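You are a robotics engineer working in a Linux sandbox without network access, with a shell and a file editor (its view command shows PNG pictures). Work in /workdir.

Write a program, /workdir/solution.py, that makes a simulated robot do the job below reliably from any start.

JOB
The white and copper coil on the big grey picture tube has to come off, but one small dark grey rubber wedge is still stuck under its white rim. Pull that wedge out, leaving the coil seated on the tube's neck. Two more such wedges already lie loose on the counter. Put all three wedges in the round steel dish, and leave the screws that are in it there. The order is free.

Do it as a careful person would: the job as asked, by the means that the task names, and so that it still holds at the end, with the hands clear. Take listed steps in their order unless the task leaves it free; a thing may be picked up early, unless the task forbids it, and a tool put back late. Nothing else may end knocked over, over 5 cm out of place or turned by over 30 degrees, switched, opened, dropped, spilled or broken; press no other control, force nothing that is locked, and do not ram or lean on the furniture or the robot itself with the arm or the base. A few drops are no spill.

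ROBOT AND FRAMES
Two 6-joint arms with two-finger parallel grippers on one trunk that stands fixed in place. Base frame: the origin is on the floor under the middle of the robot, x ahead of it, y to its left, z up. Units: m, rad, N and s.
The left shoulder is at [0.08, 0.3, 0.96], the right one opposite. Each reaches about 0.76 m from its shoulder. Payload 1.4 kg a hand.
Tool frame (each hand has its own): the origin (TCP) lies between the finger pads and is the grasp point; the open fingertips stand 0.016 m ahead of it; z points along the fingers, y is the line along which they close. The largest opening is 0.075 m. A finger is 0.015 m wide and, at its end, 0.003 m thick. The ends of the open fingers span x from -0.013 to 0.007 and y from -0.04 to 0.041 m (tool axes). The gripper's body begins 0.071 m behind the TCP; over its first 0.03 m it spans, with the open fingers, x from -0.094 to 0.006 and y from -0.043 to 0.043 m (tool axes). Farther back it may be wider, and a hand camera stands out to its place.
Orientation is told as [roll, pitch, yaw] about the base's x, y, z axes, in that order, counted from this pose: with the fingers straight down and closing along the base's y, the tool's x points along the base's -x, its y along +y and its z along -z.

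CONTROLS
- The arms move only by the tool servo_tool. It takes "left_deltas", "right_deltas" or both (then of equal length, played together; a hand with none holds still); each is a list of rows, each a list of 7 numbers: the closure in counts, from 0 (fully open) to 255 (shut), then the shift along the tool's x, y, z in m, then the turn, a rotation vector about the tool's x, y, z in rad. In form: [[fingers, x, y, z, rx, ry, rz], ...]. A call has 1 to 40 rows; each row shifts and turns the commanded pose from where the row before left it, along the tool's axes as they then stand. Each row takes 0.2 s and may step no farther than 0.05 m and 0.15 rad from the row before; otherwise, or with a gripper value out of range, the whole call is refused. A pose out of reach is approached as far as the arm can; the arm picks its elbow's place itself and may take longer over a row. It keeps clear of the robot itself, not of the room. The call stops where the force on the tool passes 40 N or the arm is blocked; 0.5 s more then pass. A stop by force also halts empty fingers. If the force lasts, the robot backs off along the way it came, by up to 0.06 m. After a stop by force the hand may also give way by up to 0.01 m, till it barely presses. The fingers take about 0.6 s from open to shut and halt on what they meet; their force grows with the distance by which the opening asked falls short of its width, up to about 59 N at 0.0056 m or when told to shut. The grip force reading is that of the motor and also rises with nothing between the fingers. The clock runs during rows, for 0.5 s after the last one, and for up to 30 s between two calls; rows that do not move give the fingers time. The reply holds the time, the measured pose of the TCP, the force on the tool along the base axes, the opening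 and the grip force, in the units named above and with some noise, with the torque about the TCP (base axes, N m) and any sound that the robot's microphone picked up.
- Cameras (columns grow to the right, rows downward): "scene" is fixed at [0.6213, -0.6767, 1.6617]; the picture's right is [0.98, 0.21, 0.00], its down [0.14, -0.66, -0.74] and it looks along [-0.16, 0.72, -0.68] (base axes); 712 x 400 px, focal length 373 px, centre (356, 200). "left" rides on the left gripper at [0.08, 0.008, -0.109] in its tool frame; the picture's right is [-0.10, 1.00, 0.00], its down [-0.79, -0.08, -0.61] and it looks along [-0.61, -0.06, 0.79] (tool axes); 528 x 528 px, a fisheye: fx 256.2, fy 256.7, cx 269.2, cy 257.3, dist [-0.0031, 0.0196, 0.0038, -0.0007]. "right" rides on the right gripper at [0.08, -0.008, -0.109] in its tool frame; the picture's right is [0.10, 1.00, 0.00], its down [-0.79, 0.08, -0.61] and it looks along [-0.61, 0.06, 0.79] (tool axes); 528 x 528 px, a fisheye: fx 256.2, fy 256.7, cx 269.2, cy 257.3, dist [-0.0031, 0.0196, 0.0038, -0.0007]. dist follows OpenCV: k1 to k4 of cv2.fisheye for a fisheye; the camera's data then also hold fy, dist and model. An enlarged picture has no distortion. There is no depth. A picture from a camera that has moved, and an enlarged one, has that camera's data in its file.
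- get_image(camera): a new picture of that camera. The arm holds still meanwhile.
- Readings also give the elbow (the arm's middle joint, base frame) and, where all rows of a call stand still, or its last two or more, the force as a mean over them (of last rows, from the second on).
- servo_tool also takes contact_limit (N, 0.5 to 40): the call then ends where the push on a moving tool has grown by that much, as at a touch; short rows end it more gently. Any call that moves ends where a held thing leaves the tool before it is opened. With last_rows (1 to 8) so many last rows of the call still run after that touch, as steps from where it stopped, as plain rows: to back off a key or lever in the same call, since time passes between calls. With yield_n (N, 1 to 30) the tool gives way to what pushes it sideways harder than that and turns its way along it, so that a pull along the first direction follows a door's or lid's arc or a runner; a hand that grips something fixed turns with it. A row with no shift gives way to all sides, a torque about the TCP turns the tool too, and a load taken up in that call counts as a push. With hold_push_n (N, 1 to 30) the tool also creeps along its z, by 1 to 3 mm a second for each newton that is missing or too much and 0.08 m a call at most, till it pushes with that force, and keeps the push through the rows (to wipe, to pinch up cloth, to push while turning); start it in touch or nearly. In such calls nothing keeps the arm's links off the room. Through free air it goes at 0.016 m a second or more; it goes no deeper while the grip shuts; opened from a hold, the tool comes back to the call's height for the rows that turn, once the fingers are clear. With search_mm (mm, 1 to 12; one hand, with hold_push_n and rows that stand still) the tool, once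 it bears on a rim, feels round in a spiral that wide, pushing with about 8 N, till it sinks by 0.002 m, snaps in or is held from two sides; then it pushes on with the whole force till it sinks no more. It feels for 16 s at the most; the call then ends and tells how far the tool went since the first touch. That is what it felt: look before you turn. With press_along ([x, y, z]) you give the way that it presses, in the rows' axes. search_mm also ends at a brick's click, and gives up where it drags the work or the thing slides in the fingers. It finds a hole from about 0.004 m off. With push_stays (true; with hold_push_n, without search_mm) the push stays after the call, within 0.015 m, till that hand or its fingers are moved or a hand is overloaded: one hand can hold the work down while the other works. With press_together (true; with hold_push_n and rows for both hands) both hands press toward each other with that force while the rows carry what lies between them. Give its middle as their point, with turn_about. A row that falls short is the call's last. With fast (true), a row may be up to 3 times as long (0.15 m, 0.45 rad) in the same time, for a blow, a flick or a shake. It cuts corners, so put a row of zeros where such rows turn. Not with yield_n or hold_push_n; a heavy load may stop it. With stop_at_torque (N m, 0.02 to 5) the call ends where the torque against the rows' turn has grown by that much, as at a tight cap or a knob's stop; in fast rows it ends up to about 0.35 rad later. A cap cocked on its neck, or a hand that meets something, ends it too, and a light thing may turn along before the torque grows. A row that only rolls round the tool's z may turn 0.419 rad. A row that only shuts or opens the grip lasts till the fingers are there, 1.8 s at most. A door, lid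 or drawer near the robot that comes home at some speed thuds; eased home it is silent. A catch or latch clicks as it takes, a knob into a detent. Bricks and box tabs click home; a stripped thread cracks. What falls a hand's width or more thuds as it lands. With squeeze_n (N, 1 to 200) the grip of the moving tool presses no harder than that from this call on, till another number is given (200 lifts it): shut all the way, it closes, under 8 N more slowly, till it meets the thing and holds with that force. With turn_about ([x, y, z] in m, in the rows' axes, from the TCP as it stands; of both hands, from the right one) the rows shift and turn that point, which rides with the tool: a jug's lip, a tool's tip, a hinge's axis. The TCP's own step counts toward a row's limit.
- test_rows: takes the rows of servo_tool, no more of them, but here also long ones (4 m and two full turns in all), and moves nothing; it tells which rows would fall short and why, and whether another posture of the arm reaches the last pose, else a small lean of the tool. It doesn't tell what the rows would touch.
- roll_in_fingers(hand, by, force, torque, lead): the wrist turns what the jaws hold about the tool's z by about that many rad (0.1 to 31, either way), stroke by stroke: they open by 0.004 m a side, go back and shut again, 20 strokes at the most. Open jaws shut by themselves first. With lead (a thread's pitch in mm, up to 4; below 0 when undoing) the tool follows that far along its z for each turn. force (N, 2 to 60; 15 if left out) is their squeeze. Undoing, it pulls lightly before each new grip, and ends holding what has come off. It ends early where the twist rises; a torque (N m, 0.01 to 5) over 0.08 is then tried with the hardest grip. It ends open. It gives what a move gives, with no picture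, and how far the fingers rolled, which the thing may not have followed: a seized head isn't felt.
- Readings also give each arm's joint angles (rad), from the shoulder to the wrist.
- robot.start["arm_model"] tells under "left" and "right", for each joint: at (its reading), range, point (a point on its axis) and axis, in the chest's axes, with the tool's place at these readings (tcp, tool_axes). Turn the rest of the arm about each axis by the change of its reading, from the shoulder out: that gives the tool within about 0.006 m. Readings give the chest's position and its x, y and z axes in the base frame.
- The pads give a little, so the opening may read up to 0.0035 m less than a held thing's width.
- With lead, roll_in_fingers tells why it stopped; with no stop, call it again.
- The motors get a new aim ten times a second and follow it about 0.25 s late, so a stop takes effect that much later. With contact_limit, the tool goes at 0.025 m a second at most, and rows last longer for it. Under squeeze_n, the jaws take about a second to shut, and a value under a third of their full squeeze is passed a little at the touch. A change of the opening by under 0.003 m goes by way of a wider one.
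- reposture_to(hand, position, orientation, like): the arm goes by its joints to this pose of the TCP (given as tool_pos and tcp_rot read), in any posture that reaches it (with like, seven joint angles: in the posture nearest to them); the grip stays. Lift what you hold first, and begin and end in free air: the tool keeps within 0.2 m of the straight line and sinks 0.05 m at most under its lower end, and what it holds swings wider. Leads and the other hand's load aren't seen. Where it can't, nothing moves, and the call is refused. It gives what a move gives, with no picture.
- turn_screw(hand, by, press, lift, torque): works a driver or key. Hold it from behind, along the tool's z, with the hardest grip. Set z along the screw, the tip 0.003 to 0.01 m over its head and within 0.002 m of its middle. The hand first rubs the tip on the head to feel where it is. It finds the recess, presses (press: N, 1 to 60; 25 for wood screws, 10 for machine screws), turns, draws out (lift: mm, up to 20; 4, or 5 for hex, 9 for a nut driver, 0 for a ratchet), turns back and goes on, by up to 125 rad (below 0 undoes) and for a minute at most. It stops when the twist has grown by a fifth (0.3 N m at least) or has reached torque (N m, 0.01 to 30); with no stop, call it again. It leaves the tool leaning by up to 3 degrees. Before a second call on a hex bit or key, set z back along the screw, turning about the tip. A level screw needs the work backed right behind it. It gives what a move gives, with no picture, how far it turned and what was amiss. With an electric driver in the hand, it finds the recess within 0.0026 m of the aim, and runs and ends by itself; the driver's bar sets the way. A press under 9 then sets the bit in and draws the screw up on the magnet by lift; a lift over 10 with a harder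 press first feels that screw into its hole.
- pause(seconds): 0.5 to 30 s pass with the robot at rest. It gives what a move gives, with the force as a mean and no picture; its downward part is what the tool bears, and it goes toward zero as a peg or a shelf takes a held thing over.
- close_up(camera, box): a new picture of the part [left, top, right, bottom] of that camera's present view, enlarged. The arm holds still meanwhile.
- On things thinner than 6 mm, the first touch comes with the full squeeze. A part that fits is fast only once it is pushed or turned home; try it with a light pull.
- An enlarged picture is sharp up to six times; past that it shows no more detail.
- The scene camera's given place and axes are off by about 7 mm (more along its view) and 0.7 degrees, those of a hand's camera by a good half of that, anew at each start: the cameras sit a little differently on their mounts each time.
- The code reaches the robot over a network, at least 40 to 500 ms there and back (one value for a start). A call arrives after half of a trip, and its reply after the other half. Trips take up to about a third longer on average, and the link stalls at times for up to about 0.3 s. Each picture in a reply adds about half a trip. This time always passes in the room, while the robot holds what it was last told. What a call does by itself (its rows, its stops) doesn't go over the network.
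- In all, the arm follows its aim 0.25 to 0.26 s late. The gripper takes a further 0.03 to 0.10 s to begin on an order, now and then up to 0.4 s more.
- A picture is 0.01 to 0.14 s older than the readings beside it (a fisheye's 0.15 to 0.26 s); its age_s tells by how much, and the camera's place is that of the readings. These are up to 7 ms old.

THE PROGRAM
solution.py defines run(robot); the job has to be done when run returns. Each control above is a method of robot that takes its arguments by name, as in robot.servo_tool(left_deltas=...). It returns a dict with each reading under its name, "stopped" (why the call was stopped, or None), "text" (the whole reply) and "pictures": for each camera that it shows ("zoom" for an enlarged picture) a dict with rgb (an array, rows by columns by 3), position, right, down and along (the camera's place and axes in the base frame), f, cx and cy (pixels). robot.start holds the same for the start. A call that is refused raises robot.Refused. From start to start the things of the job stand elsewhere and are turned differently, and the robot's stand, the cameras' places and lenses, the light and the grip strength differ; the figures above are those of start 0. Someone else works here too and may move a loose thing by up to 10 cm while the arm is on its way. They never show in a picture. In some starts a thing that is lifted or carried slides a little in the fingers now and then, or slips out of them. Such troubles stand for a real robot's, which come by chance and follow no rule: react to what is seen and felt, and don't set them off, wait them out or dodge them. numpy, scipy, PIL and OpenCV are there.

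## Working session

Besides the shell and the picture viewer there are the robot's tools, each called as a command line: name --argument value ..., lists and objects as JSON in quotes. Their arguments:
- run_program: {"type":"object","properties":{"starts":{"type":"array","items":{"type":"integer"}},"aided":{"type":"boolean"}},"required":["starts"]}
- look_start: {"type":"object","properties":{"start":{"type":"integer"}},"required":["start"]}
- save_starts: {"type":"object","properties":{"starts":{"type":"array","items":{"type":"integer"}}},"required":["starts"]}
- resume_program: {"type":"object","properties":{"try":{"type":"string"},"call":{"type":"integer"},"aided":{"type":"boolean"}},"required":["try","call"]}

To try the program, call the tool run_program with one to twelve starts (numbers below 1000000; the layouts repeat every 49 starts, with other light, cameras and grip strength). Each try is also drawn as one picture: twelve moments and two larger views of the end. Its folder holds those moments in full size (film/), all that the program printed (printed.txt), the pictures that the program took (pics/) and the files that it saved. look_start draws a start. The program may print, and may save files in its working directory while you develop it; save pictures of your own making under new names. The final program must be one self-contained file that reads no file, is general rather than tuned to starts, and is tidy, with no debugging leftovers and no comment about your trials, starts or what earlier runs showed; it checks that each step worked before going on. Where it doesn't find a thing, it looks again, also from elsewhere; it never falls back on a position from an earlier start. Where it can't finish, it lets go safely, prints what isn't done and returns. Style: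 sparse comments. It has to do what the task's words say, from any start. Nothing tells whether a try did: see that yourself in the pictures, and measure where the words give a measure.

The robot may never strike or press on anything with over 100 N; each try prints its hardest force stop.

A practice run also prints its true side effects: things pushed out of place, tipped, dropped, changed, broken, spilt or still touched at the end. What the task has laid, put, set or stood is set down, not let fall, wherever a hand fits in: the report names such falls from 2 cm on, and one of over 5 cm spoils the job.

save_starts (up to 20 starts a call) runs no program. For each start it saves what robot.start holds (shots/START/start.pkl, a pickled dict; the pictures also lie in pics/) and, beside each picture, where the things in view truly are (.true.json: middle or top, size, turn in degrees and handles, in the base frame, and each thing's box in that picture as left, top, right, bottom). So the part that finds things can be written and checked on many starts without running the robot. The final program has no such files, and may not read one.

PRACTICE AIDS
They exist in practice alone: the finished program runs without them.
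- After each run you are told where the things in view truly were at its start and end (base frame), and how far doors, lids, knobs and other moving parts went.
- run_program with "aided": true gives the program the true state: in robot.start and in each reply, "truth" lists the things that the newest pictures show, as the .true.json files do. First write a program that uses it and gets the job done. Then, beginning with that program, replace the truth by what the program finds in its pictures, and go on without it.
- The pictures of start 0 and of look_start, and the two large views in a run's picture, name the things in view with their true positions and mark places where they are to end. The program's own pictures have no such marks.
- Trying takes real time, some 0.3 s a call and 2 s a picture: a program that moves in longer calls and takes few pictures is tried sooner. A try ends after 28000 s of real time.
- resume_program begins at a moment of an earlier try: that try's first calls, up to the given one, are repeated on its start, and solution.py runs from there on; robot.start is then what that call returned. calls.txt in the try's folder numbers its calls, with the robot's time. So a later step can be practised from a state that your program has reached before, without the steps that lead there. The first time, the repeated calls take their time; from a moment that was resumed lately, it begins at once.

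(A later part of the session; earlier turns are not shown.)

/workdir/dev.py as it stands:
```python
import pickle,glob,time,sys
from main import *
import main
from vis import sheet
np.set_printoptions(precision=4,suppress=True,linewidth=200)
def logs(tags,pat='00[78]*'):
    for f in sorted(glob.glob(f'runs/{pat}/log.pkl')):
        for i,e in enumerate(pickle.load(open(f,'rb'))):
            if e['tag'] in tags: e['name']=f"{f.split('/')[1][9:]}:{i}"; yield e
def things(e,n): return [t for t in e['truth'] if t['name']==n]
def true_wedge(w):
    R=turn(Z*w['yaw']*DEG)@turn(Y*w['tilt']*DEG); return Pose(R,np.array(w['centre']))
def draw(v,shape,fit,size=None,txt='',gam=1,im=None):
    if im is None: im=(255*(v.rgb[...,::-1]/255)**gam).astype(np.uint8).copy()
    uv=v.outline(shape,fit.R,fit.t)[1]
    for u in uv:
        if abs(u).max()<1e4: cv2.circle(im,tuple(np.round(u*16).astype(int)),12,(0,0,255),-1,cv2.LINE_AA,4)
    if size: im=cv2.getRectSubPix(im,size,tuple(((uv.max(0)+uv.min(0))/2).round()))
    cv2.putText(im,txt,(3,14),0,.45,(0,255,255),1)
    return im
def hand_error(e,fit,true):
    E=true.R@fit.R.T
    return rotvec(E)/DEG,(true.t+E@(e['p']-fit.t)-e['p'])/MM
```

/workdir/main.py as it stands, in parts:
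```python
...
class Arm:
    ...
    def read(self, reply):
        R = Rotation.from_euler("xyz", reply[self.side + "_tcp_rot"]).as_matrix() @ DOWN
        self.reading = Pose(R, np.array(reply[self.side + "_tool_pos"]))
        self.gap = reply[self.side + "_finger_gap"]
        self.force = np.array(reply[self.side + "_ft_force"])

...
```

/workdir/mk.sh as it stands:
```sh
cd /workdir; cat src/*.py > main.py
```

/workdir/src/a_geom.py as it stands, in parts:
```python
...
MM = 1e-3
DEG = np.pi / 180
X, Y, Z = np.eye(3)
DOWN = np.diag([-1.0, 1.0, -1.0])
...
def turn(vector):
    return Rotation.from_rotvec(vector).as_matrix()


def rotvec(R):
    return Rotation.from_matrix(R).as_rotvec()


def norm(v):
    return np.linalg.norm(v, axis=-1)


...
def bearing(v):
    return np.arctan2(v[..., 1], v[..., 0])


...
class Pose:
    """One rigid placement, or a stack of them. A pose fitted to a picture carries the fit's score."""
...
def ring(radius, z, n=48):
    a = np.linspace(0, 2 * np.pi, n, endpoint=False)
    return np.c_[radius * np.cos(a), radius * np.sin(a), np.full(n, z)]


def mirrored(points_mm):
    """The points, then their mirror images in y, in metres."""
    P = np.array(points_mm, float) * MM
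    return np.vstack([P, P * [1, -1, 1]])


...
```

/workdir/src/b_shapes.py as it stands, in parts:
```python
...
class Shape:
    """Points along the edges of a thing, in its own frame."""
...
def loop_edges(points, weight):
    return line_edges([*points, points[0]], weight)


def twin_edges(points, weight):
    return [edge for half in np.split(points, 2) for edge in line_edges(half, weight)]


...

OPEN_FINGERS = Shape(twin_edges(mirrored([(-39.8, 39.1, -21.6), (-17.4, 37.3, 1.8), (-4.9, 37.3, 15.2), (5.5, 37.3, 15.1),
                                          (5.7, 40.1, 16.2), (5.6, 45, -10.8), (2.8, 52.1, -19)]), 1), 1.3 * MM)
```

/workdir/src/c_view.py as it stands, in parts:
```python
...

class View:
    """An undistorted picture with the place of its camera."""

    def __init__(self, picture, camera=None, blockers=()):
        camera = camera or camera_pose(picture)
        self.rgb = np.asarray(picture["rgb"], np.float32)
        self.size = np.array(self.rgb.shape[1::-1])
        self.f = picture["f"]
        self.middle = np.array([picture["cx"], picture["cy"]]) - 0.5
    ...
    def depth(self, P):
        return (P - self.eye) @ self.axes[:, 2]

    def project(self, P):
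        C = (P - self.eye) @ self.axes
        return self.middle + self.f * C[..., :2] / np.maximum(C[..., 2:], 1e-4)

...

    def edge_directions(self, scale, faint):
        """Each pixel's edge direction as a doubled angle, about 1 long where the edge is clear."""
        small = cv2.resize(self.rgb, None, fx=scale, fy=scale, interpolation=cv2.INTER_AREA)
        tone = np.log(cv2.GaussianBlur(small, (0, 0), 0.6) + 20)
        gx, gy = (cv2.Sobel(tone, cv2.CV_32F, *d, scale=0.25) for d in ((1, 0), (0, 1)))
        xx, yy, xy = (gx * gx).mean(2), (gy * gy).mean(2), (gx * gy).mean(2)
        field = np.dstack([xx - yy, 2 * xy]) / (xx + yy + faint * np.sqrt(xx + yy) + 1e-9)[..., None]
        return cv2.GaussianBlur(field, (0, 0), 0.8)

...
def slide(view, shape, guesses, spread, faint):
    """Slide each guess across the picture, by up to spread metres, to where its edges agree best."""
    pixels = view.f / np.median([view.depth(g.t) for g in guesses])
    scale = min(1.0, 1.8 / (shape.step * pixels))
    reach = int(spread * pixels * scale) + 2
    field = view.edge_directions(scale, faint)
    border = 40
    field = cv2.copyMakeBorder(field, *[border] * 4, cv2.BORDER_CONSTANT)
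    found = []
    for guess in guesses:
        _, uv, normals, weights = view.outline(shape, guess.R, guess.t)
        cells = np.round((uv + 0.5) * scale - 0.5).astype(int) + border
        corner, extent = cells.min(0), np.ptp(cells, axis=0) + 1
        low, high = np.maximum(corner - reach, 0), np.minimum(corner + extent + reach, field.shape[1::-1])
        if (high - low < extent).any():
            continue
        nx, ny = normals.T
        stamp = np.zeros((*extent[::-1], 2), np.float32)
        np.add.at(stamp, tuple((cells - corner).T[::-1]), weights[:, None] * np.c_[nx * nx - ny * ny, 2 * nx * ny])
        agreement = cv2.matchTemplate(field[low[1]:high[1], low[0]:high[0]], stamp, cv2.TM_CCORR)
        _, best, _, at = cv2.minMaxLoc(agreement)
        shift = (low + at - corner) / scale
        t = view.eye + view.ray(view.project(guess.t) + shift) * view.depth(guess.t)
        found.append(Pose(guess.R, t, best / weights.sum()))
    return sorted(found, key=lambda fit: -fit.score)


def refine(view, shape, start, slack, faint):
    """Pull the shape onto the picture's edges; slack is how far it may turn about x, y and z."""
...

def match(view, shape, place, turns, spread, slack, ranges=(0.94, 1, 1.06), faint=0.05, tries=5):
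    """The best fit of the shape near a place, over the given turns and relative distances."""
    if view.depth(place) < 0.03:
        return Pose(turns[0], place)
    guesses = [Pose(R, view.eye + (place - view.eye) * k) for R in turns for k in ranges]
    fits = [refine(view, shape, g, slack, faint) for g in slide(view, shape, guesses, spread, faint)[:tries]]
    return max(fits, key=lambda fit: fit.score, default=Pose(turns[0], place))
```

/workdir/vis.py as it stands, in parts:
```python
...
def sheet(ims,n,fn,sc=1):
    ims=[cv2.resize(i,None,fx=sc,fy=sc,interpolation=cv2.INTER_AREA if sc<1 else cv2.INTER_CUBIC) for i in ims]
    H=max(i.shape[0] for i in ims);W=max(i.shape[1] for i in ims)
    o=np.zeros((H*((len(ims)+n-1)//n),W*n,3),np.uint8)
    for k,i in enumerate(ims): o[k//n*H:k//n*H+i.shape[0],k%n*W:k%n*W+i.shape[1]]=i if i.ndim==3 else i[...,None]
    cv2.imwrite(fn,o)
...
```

View /workdir/v/a.png

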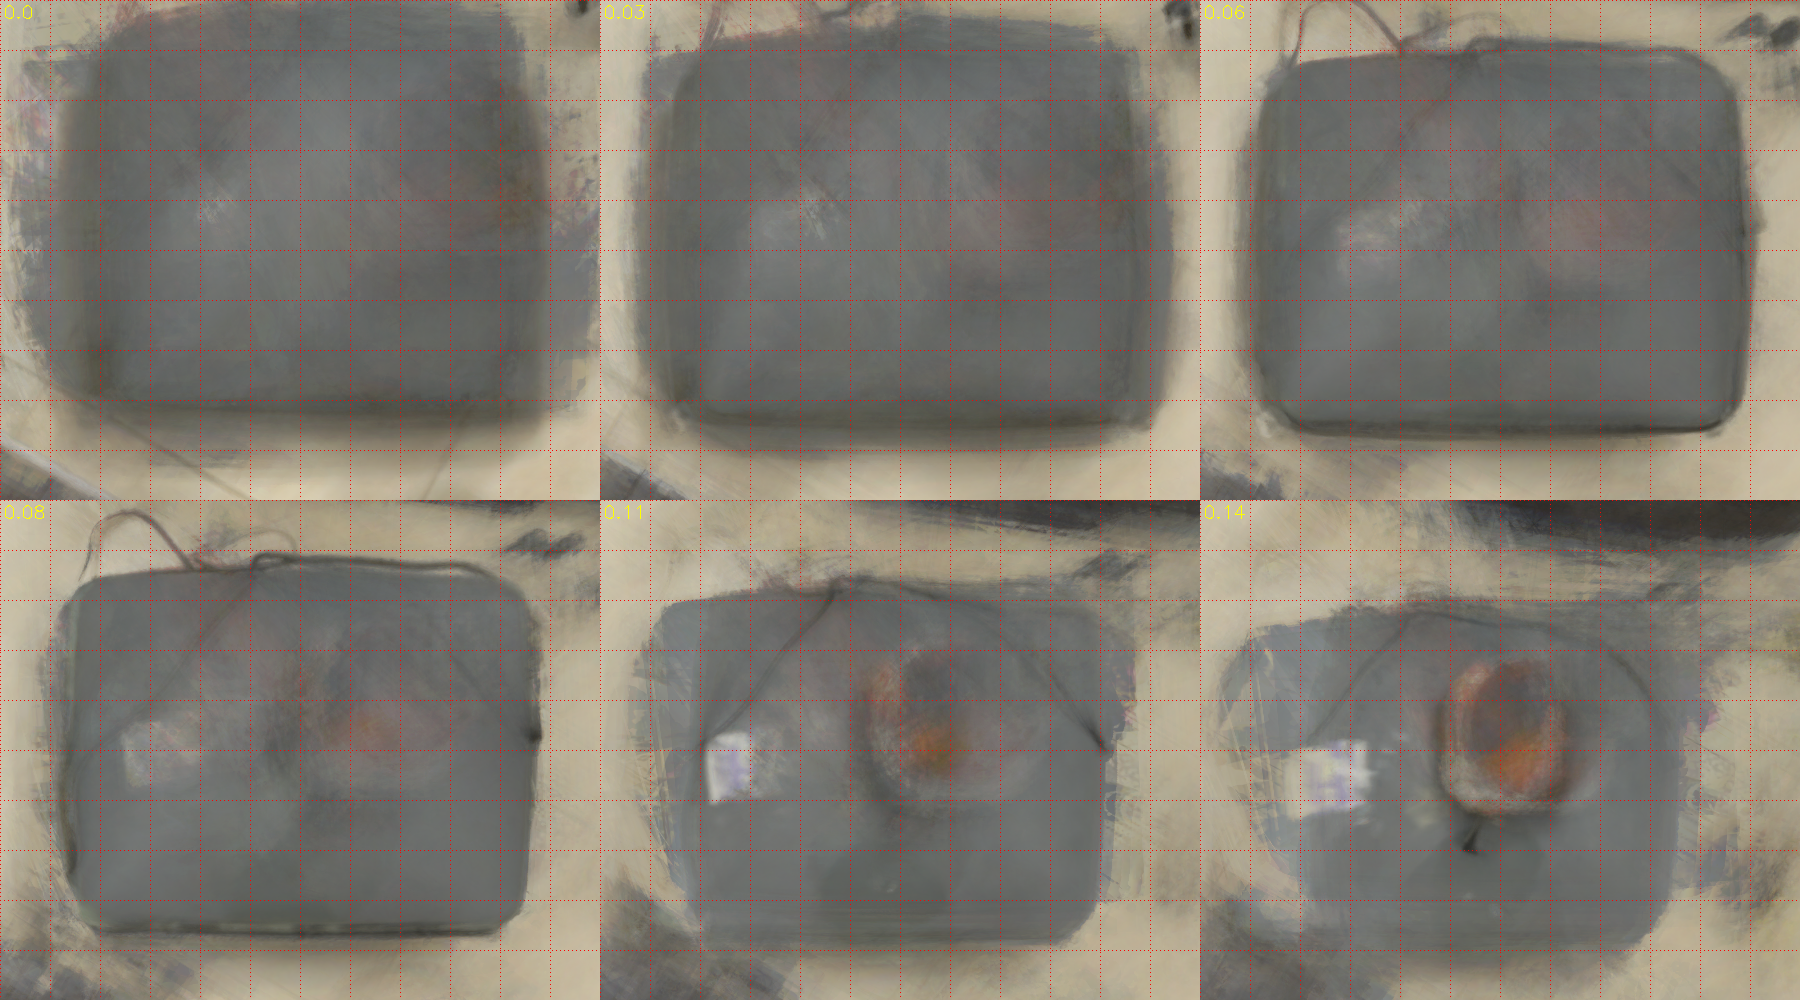

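```bash
cd /workdir && python3 - <<'E'
b=open('src/b_shapes.py').read()
i=b.index('OPEN_FINGERS')
b=b[:i]+'''TUBE_HALF, TUBE_SHOULDER, TUBE_DOME = np.array([0.237, 0.185]), 0.07, 0.095
COIL_RADIUS, COPPER_HEIGHT, NECK_HEIGHT = 0.075, 0.205, 0.335
STUCK_RADIUS, STUCK_HEIGHT = 0.091, 0.15


def tube_share(xy):
    """How far out on the picture tube a point lies: 0 at the neck, 1 at the edge."""
    return ((xy / TUBE_HALF) ** 6).sum(-1) ** (1 / 6)


def tube_shape():
    bands = [ring(1, z, 96) for z in (0.025, TUBE_SHOULDER)]
    for band in bands:
        band[:, :2] /= tube_share(band[:, :2])[:, None]
    coil = [ring(0.073, 0.158), ring(0.062, 0.178), ring(0.04, 0.232)]
    edges = [edge for loop in bands for edge in loop_edges(loop, 1)]
    edges += [edge for loop in coil for edge in loop_edges(loop, 2)]
    return Shape(edges, 8 * MM, (np.vstack([*bands, coil[0]]), np.vstack(coil)))


def round_shape(side, whole_rings, front_rings, step):
    """An upright round thing as seen from along its x; all is given as (radius, height) in mm."""
    edges = twin_edges(mirrored([(0, r, z) for r, z in side]), 1)
    for r, z in whole_rings:
        edges += loop_edges(ring(r * MM, z * MM), 1)
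    for r, z in front_rings:
        edges += [edge for edge in loop_edges(ring(r * MM, z * MM), 1) if edge[0][0] > 0]
    return Shape(edges, step)


TUBE = tube_shape()
SCREW = round_shape([(2.1, 9.5), (2.1, 20.5), (0, 22.5)], [(10.1, 7), (7.6, 7)], [], 1.1 * MM)
MUG = round_shape([(40, 6), (41, 77)], [(43, 79), (39, 79)], [(39, 2)], 4 * MM)
BOTTLE = round_shape([(32, 10), (32, 140), (14, 190), (16, 199), (16, 214)], [(15, 215)],
                     [(32, 48), (32, 108), (16, 199)], 4 * MM)
'''+b[i:]
open('src/b_shapes.py','w').write(b)
c=open('src/c_view.py').read()
i=c.index('def match(')
c=c[:i]+'''def match(view, shape, guesses, spread, slack, ranges=(0.94, 1, 1.06), tries=5):
    """Fits of the shape near the guesses, best first; ranges scale their distance from the camera."""
    guesses = [Pose(g.R, view.eye + (g.t - view.eye) * k) for g in guesses if view.depth(g.t) > 0.05 for k in ranges]
    fits = [refine(view, shape, g, np.array(slack) * DEG) for g in slide(view, shape, guesses, spread)[:tries]]
    return sorted(fits, key=lambda fit: -fit.score) or [Pose(LEVEL, np.zeros(3))]


'''
c=c.replace(', faint)',')').replace('faint','FAINT').replace('''    pixels = view.f /''','''    if not guesses:
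        return []
    pixels = view.f /''').replace('class View','FAINT = 0.05\n\n\nclass View')
open('src/c_view.py','w').write(c)
a=open('src/a_geom.py').read().replace('X, Y, Z = np.eye(3)','X, Y, Z = LEVEL = np.eye(3)');open('src/a_geom.py','w').write(a)
E
sh mk.sh; cat > t7.py <<'E'
from dev import *
ims=[]
def faced(v,P): return Pose(turn(Z*bearing(v.eye-P)),P)
for e in logs(('tube','mug','bottle','screw'),'014*'):
    if e['side']=='scene' or (e['side']=='right' and e['tag']=='tube'):continue
    v=View(e['pic']);D=np.array(things(e,'steel parts dish')[0]['centre']);D[2]=.9;t0=time.time()
    if e['tag']=='tube': S=TUBE;P=D+[.22,.3,0];F=match(v,S,[Pose(turn(Z*a*DEG),P) for a in range(0,180,6)],.06,(3,3,10),np.linspace(.85,1.15,7))[:1]
    if e['tag']=='mug': S=MUG;P=D+[0,-.395,0];F=match(v,S,[faced(v,P)],.05,(3,3,.01))[:1]
    if e['tag']=='bottle': S=BOTTLE;P=D+[.12,-.395,0];F=match(v,S,[faced(v,P)],.05,(3,3,.01))[:1]
    if e['tag']=='screw':
        S=SCREW;P=D+Z*.014;A=match(v,S,[faced(v,P+[x,y,0]) for x in np.arange(-.045,.05,.015) for y in np.arange(-.045,.05,.015)],.008,(.1,.1,.01),(1,),40);F=[]
        for f in A:
            if all(norm(v.project(f.t)-v.project(g.t))>40 for g in F):F.append(f)
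        F=F[:5]
    im=None
    for f in F[:3]: im=draw(v,S,f,None,e['name'],.7,im)
    print(e['name'],e['tag'],[round(f.score,2) for f in F],((F[0].t-P)/MM).round(),(rotvec(F[0].R)/DEG).round(1),round(norm(F[0].t-v.eye)/norm(P-v.eye),3),round(time.time()-t0,2));ims.append(im[::-1,::-1])
sheet(ims[:15],5,'v/a.png',.75)
E
python3 t7.py
```

```text
22:4 mug [np.float64(0.56)] [25. -5. 15.] [ -2.1   3.1 143.5] 1.015 0.03
22:5 bottle [np.float64(0.41)] [26. -6.  6.] [ -2.4   3.5 151.9] 1.03 0.03
22:9 screw [np.float64(0.49), np.float64(0.47), np.float64(0.46), np.float64(0.29), np.float64(0.26)] [ -3. -32.   6.] [  -0.    0. -169.] 0.936 0.21
22:12 tube [np.float64(0.54)] [ 5.  0. -8.] [ -1.9   2.8 123.7] 1.013 0.93
22:15 screw [np.float64(0.51), np.float64(0.48), np.float64(0.38), np.float64(0.3), np.float64(0.24)] [  5. -36.  -3.] [ -0.   -0.  132.7] 1.166 0.2
31:4 mug [np.float64(0.67)] [ 6. 20. 10.] [ -2.   -5.4 162.8] 0.984 0.03
31:5 bottle [np.float64(0.56)] [ 3. 11.  1.] [  0.2  -5.4 168. ] 1.0 0.03
31:9 screw [np.float64(0.54), np.float64(0.52), np.float64(0.41), np.float64(0.23), np.float64(0.2)] [-29.  18.  14.] [  -0.     0.  -122.2] 0.928 0.2
31:12 tube [np.float64(0.37)] [ -2. -52.  -1.] [ -2.7   0.1 125.3] 0.992 0.99
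31:15 screw [np.float64(0.45), np.float64(0.45), np.float64(0.44), np.float64(0.2), np.float64(0.14)] [11.  8.  6.] [  0.    0.  156.7] 0.996 0.2
4:4 mug [np.float64(0.64)] [29. -1. 18.] [ -2.2   1.6 150.7] 1.014 0.03
4:5 bottle [np.float64(0.47)] [28. -3. 20.] [ -5.5   2.2 157.8] 1.018 0.03
4:9 screw [np.float64(0.53), np.float64(0.51), np.float64(0.51), np.float64(0.28), np.float64(0.27)] [18. 12. 10.] [  -0.    -0.  -148.1] 1.052 0.2
4:12 tube [np.float64(0.47)] [-15.  12.  36.] [ -0.6   1.7 125.2] 0.95 0.95
4:15 screw [np.float64(0.46), np.float64(0.46), np.float64(0.4), np.float64(0.27), np.float64(0.25)] [ 44. -14. -11.] [ -0.   -0.  145.7] 1.231 0.2
9:4 mug [np.float64(0.49)] [20. -2.  8.] [ -2.3   1.7 145.9] 1.013 0.03
9:5 bottle [np.float64(0.48)] [17. -6.  6.] [ -4.6   2.3 155. ] 1.019 0.03
9:9 screw [np.float64(0.51), np.float64(0.47), np.float64(0.41), np.float64(0.26), np.float64(0.25)] [19. 12.  5.] [   0.    -0.  -145.9] 1.06 0.2
9:12 tube [np.float64(0.43)] [ 29.  -7. -15.] [ -1.5   1.9 120.2] 1.055 0.98
9:15 screw [np.float64(0.46), np.float64(0.46), np.float64(0.42), np.float64(0.29), np.float64(0.22)] [ -9. -24.  -4.] [ -0.   -0.  129.3] 1.063 0.2
```

View /workdir/v/a.png

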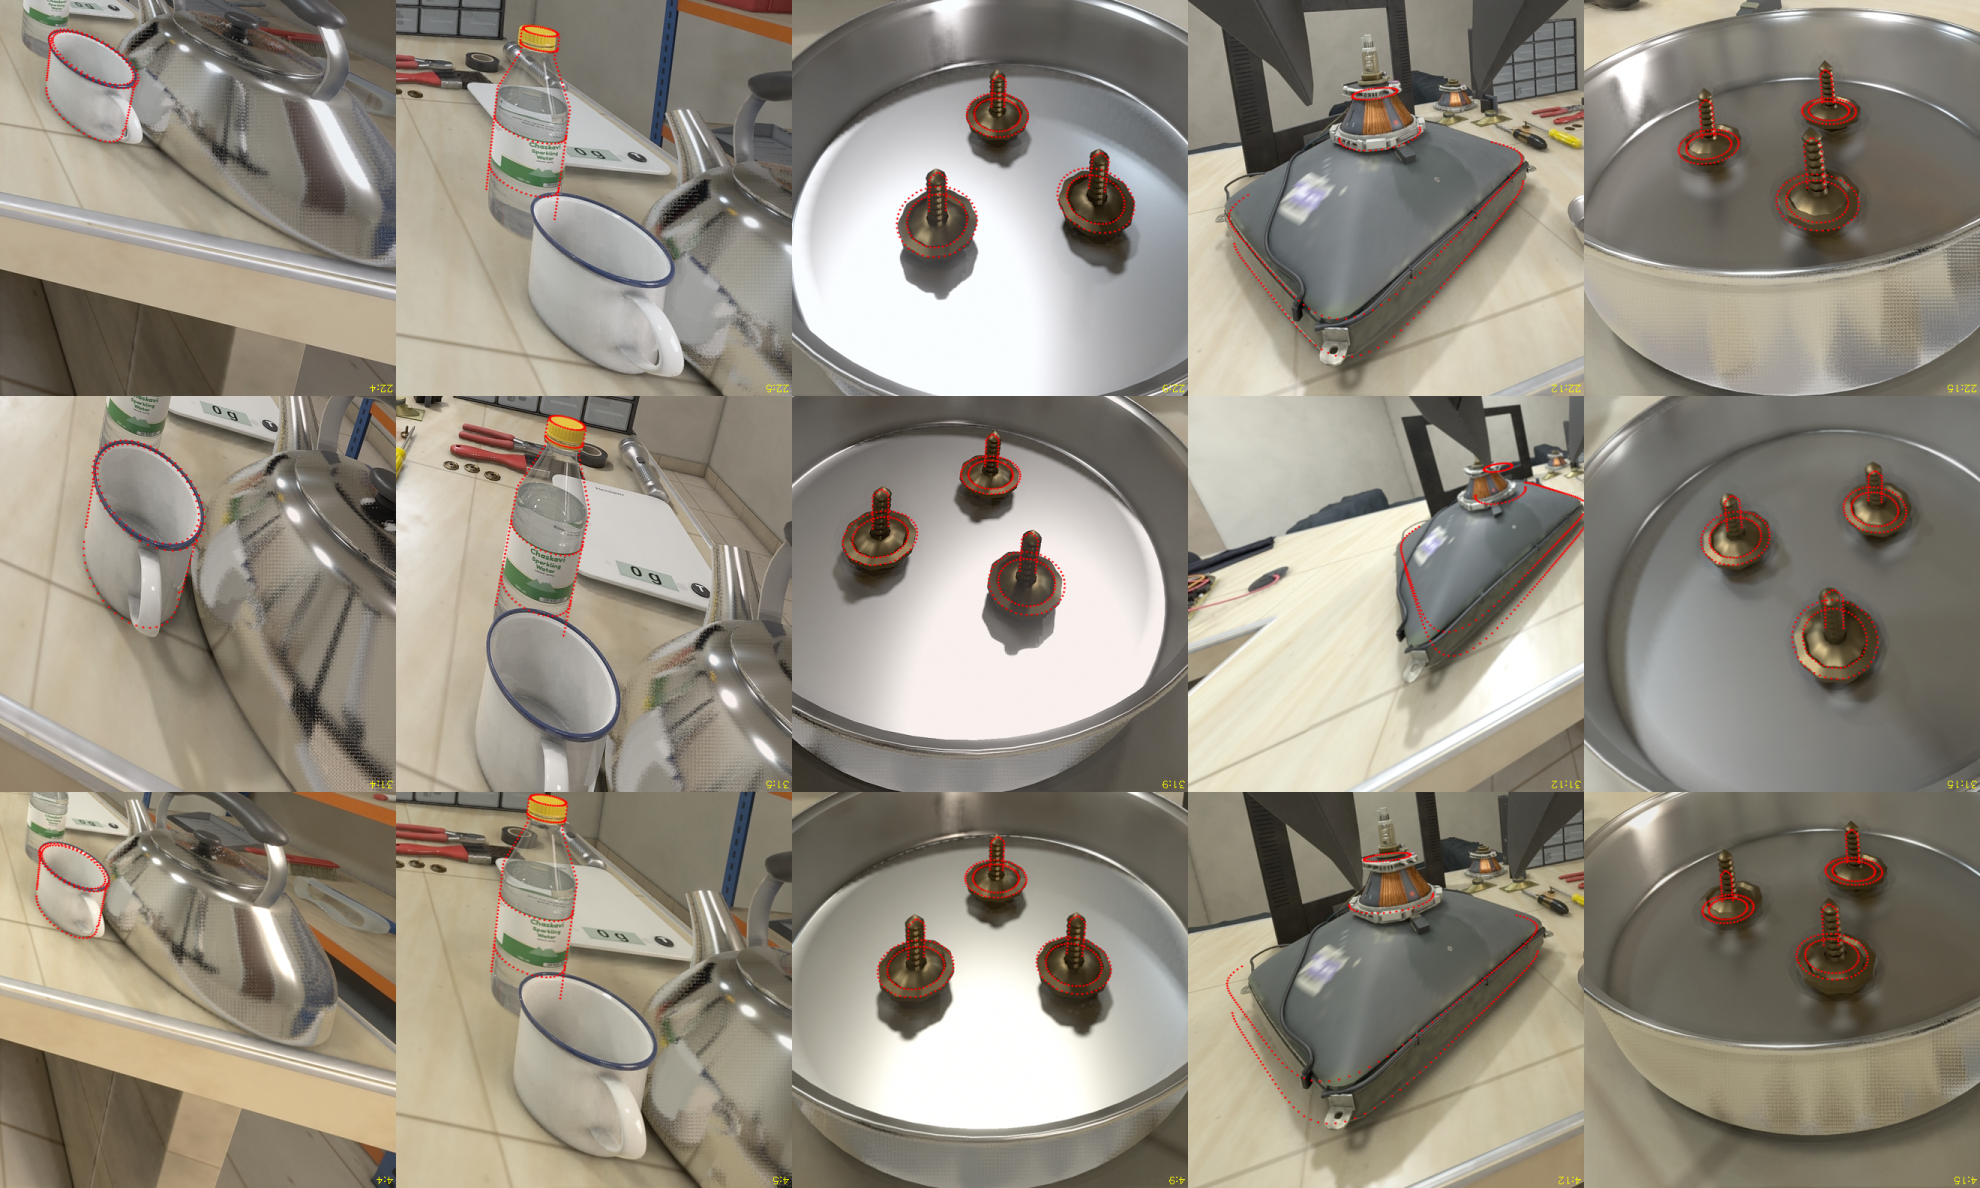

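```bash
cd /workdir && cat > tune.py <<'E'
from dev import *
def faced(v,P): return Pose(turn(Z*bearing(v.eye-P)),P)
def tune(make,x,steps,data,slack,rounds=3):
    def ev(x,upd=False):
        S=make(x);F=[refine(v,S,f,np.array(slack)*DEG) for v,f in data]
        if upd: data[:]=[(v,f) for (v,_),f in zip(data,F)]
        return np.mean([f.score for f in F])
    x=np.array(x,float)
    for r in range(rounds):
        ev(x,True);best=ev(x)
        for i,s in enumerate(steps):
            if not s: continue
            x0=x.copy()
            for k in(-3,-2,-1,1,2,3) if r==0 else(-1,-.5,.5,1):
                y=x0.copy();y[i]+=k*s;b=ev(y)
                if b>best:best,x=b,y
        print(round(best,3),x.round(1).tolist())
    return x
dat={'mug':[],'bottle':[],'screw':[]}
for e in logs(('mug','bottle','screw'),'014*'):
    v=View(e['pic']);D=np.array(things(e,'steel parts dish')[0]['centre']);D[2]=.9
    if e['tag']=='mug': F=match(v,MUG,[faced(v,D+[0,-.395,0])],.05,(3,3,.01))[:1]
    if e['tag']=='bottle': F=match(v,BOTTLE,[faced(v,D+[.12,-.395,0])],.05,(3,3,.01))[:1]
    if e['tag']=='screw':
        A=match(v,SCREW,[faced(v,D+[x,y,.014]) for x in np.arange(-.045,.05,.015) for y in np.arange(-.045,.05,.015)],.008,(.1,.1,.01),(1,),40);F=[]
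        for f in A:
            if all(norm(v.project(f.t)-v.project(g.t))>40 for g in F):F.append(f)
    dat[e['tag']]+=[(v,f) for f in F[:3]]
tune(lambda x:round_shape([(x[0],x[1]),(x[0],x[2]),(0,22)],[(10.1,x[3]),(x[4],x[5])],[(x[6],x[7])],1.1*MM),[2.1,9.5,20,6,7.6,6,10,4.5],[.15,.6,.4,.5,.2,.5,.3,.5],dat['screw'],(2,2,.01))
tune(lambda x:round_shape([(x[0],10),(x[1],72)],[(43,79),(x[2],x[3])],[(x[4],x[5])],4*MM),[40,41,39,79,39,2],[.7,.7,.7,.7,1,1],dat['mug'],(2,2,.01))
tune(lambda x:round_shape([(x[0],30),(x[0],x[1]),(x[2],x[3]),(x[4],x[5]),(x[4],214)],[(x[6],215)],[(x[0],x[7]),(x[0],x[8]),(x[4],x[5])],4*MM),[31,140,14,190,16,199,15,48,108],[.7,4,1,3,.6,1,.6,3,3],dat['bottle'],(2,2,.01))
E
time python3 tune.py
```

```text
0.559 [2.4, 9.5, 21.2, 6.0, 7.0, 6.0, 10.0, 6.0]
0.573 [2.4, 9.2, 21.4, 6.0, 7.0, 6.0, 10.2, 6.0]
0.578 [2.4, 8.6, 21.4, 6.0, 7.0, 5.8, 10.2, 6.0]
0.661 [38.6, 39.6, 39.0, 79.0, 39.0, 5.0]
0.697 [39.3, 39.6, 39.0, 79.4, 38.0, 6.0]
0.701 [39.3, 39.2, 39.0, 79.4, 38.0, 6.5]
0.621 [32.4, 132.0, 13.0, 190.0, 16.0, 202.0, 15.0, 57.0, 108.0]
0.658 [33.1, 130.0, 13.0, 188.5, 16.0, 202.0, 14.4, 57.0, 108.0]
0.658 [33.1, 130.0, 13.0, 188.5, 16.0, 202.0, 14.4, 57.0, 108.0]
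real	0m17.900s
user	0m17.881s
sys	0m0.132s
```

```bash
cd /workdir && ls && cat mk.sh && cat src/a_geom.py src/b_shapes.py
```

```text
ba0.py
base.py
body.py
body_pull.py
cat.py
crop.py
dev.py
exp.py
fit0.py
kin.py
kin2.py
main.py
mk.sh
mont.py
pics
plot.py
runs
s1.py
s2.py
s3.py
s4.py
s5.py
shots
show.py
show2.py
solution.py
src
start0
t1.py
t2.py
t3.py
t4.py
t5.py
t6.py
t7.py
tab.py
tab2.py
tune.py
v
vis.py
cd /workdir; cat src/*.py > main.py
"""Pull the rubber wedge from under the coil and put all three wedges in the steel dish."""
from dataclasses import dataclass
from functools import cached_property
from itertools import product

import cv2
import numpy as np
from scipy.optimize import least_squares
from scipy.spatial import ConvexHull
from scipy.spatial.transform import Rotation

MM = 1e-3
DEG = np.pi / 180
X, Y, Z = LEVEL = np.eye(3)
DOWN = np.diag([-1.0, 1.0, -1.0])
COUNTER = 0.9


class Trouble(Exception):
    """A step did not work."""


# ---------------------------------------------------------------- geometry

def turn(vector):
    return Rotation.from_rotvec(vector).as_matrix()


def rotvec(R):
    return Rotation.from_matrix(R).as_rotvec()


def norm(v):
    return np.linalg.norm(v, axis=-1)


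def unit(v):
    return v / (np.linalg.norm(v, axis=-1, keepdims=True) + 1e-12)


def flat(v):
    return v * [1, 1, 0]


def bearing(v):
    return np.arctan2(v[..., 1], v[..., 0])


def rotated(R, v):
    return (R @ np.asarray(v)[..., None])[..., 0]


@dataclass
class Pose:
    """One rigid placement, or a stack of them. A pose fitted to a picture carries the fit's score."""
    R: np.ndarray
    t: np.ndarray
    score: float = 0.0

    def __matmul__(self, other):
        return Pose(self.R @ other.R, rotated(self.R, other.t) + self.t, other.score)

    def __getitem__(self, index):
        return Pose(self.R[index], self.t[index])

    def inverse(self):
        return Pose(self.R.T, -self.t @ self.R)

    def shifted(self, by):
        return Pose(self.R, self.t + by, self.score)

    def at(self, point):
        return rotated(self.R, point) + self.t

    def place(self, points):
        return points @ np.swapaxes(self.R, -1, -2) + self.t[..., None, :]


def facing(yaw, tilt, lean=0.0):
    """The tool's axes with the fingers down, then tilted forward, leant sideways and turned."""
    return Rotation.from_euler("ZXY", np.stack(np.broadcast_arrays(yaw, lean, -tilt), -1)).as_matrix() @ DOWN


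def ring(radius, z, n=48):
    a = np.linspace(0, 2 * np.pi, n, endpoint=False)
    return np.c_[radius * np.cos(a), radius * np.sin(a), np.full(n, z)]


def mirrored(points_mm):
    """The points, then their mirror images in y, in metres."""
    P = np.array(points_mm, float) * MM
    return np.vstack([P, P * [1, -1, 1]])


def hidden(planes, P, eye, margin):
    """Which points the convex solid, grown by margin, hides from the eye."""
    rate = (eye - P) @ planes[:, :3].T
    at = (margin - P @ planes[:, :3].T - planes[:, 3]) / np.where(rate == 0, 1e-12, rate)
    enter = np.where(rate < 0, at, 0).max(1)
    leave = np.where(rate >= 0, at, 1).min(1)
    return enter < leave

# ---------------------------------------------------------------- the things' shapes

class Shape:
    """Points along the edges of a thing, in its own frame."""

    def __init__(self, edges, step, solids=(), opening=None):
        rows = []
        for a, b, weight in edges:
            n = max(1, round(norm(b - a) / step))
            rows += [np.r_[a + (b - a) * (i + 0.5) / n, unit(b - a), weight] for i in range(n)]
        rows = np.array(rows)
        self.points, self.tangents, self.weights = rows[:, :3], rows[:, 3:6], rows[:, 6]
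        self.step, self.opening = step, opening
        self.solids = [ConvexHull(s).equations for s in solids]

    def visible(self, eye):
        seen = np.ones(len(self.points), bool)
        for planes in self.solids:
            seen &= ~hidden(planes, self.points, eye, -0.25 * MM)
        if self.opening:
            radius, z = self.opening
            P = self.points
            crossing = P + (eye - P) * ((z - P[:, 2]) / (eye[2] - P[:, 2]))[:, None]
            seen &= (norm(crossing[:, :2]) < radius - 3 * MM) | (P[:, 2] > z - MM)
        return seen


def line_edges(points, weight):
    return [(a, b, weight) for a, b in zip(points, points[1:])]


def loop_edges(points, weight):
    return line_edges([*points, points[0]], weight)


def twin_edges(points, weight):
    return [edge for half in np.split(points, 2) for edge in line_edges(half, weight)]


def prism_edges(corners, weight):
    one, other = np.split(corners, 2)
    across = [(a, b, weight) for a, b in zip(one, other)]
    return loop_edges(one, weight) + loop_edges(other, weight) + across


# A wedge's x points to its thick end; its origin is the middle of its box.
WEDGE_BODY = mirrored([(20.8, 9.2, -6.5), (20.8, 9.2, 6.6), (-3, 8.7, 5.1), (-20.6, 6.8, -1.7),
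                       (-20.8, 6.8, -6.5), (-3, 8.7, -6.5)])
WEDGE_BAND = mirrored([(-7.4, 8.3, 3.4), (-8.1, 8.1, 4.9), (-13.5, 8.1, 3), (-13.1, 8.3, 1.3)])
WEDGE_PAD = mirrored([(12.9, 9.6, -6.4), (12.9, 9.4, -5.1), (-10.8, 9, -5.1), (-10.8, 9.2, -6.4)])
WEDGE_RIBS = mirrored([(17, 8, 6.9), (13, 8, 6.7), (9, 8, 6.5)])


def wedge_shape(covered=-1.0):
    """The wedge, without the part of its nose whose x is under covered."""
    ribs = [(a, b, 0.5) for a, b in zip(*np.split(WEDGE_RIBS, 2))]
    edges = prism_edges(WEDGE_BODY, 1) + prism_edges(WEDGE_BAND, 0.4) + prism_edges(WEDGE_PAD, 0.4) + ribs
    shape = Shape(edges, 1.3 * MM, (WEDGE_BODY, WEDGE_BAND, WEDGE_PAD))
    shape.weights[shape.points[:, 0] < covered] = 0
    return shape


WEDGE = wedge_shape()
STUCK_WEDGE = wedge_shape(covered=-9 * MM)
STUCK_SLOPE = 17 * DEG

RIM_RADIUS, RIM_HEIGHT = 0.074, 0.042
FLOOR_RADIUS, FLOOR_HEIGHT = 0.0629, 0.0133
DISH = Shape(loop_edges(ring(RIM_RADIUS, RIM_HEIGHT, 120), 1) + loop_edges(ring(FLOOR_RADIUS, FLOOR_HEIGHT, 100), 0.6),
             3.8 * MM, opening=(RIM_RADIUS, RIM_HEIGHT))

TUBE_HALF, TUBE_SHOULDER, TUBE_DOME = np.array([0.237, 0.185]), 0.07, 0.095
COIL_RADIUS, COPPER_HEIGHT, NECK_HEIGHT = 0.075, 0.205, 0.335
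STUCK_RADIUS, STUCK_HEIGHT = 0.091, 0.15


def tube_share(xy):
    """How far out on the picture tube a point lies: 0 at the neck, 1 at the edge."""
    return ((xy / TUBE_HALF) ** 6).sum(-1) ** (1 / 6)


def tube_shape():
    bands = [ring(1, z, 96) for z in (0.025, TUBE_SHOULDER)]
    for band in bands:
        band[:, :2] /= tube_share(band[:, :2])[:, None]
    coil = [ring(0.073, 0.158), ring(0.062, 0.178), ring(0.04, 0.232)]
    edges = [edge for loop in bands for edge in loop_edges(loop, 1)]
    edges += [edge for loop in coil for edge in loop_edges(loop, 2)]
    return Shape(edges, 8 * MM, (np.vstack([*bands, coil[0]]), np.vstack(coil)))


def round_shape(side, whole_rings, front_rings, step):
    """An upright round thing as seen from along its x; all is given as (radius, height) in mm."""
    edges = twin_edges(mirrored([(0, r, z) for r, z in side]), 1)
    for r, z in whole_rings:
        edges += loop_edges(ring(r * MM, z * MM), 1)
    for r, z in front_rings:
        edges += [edge for edge in loop_edges(ring(r * MM, z * MM), 1) if edge[0][0] > 0]
    return Shape(edges, step)


TUBE = tube_shape()
SCREW = round_shape([(2.1, 9.5), (2.1, 20.5), (0, 22.5)], [(10.1, 7), (7.6, 7)], [], 1.1 * MM)
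MUG = round_shape([(40, 6), (41, 77)], [(43, 79), (39, 79)], [(39, 2)], 4 * MM)
BOTTLE = round_shape([(32, 10), (32, 140), (14, 190), (16, 199), (16, 214)], [(15, 215)],
                     [(32, 48), (32, 108), (16, 199)], 4 * MM)
OPEN_FINGERS = Shape(twin_edges(mirrored([(-39.8, 39.1, -21.6), (-17.4, 37.3, 1.8), (-4.9, 37.3, 15.2), (5.5, 37.3, 15.1),
                                          (5.7, 40.1, 16.2), (5.6, 45, -10.8), (2.8, 52.1, -19)]), 1), 1.3 * MM)
```

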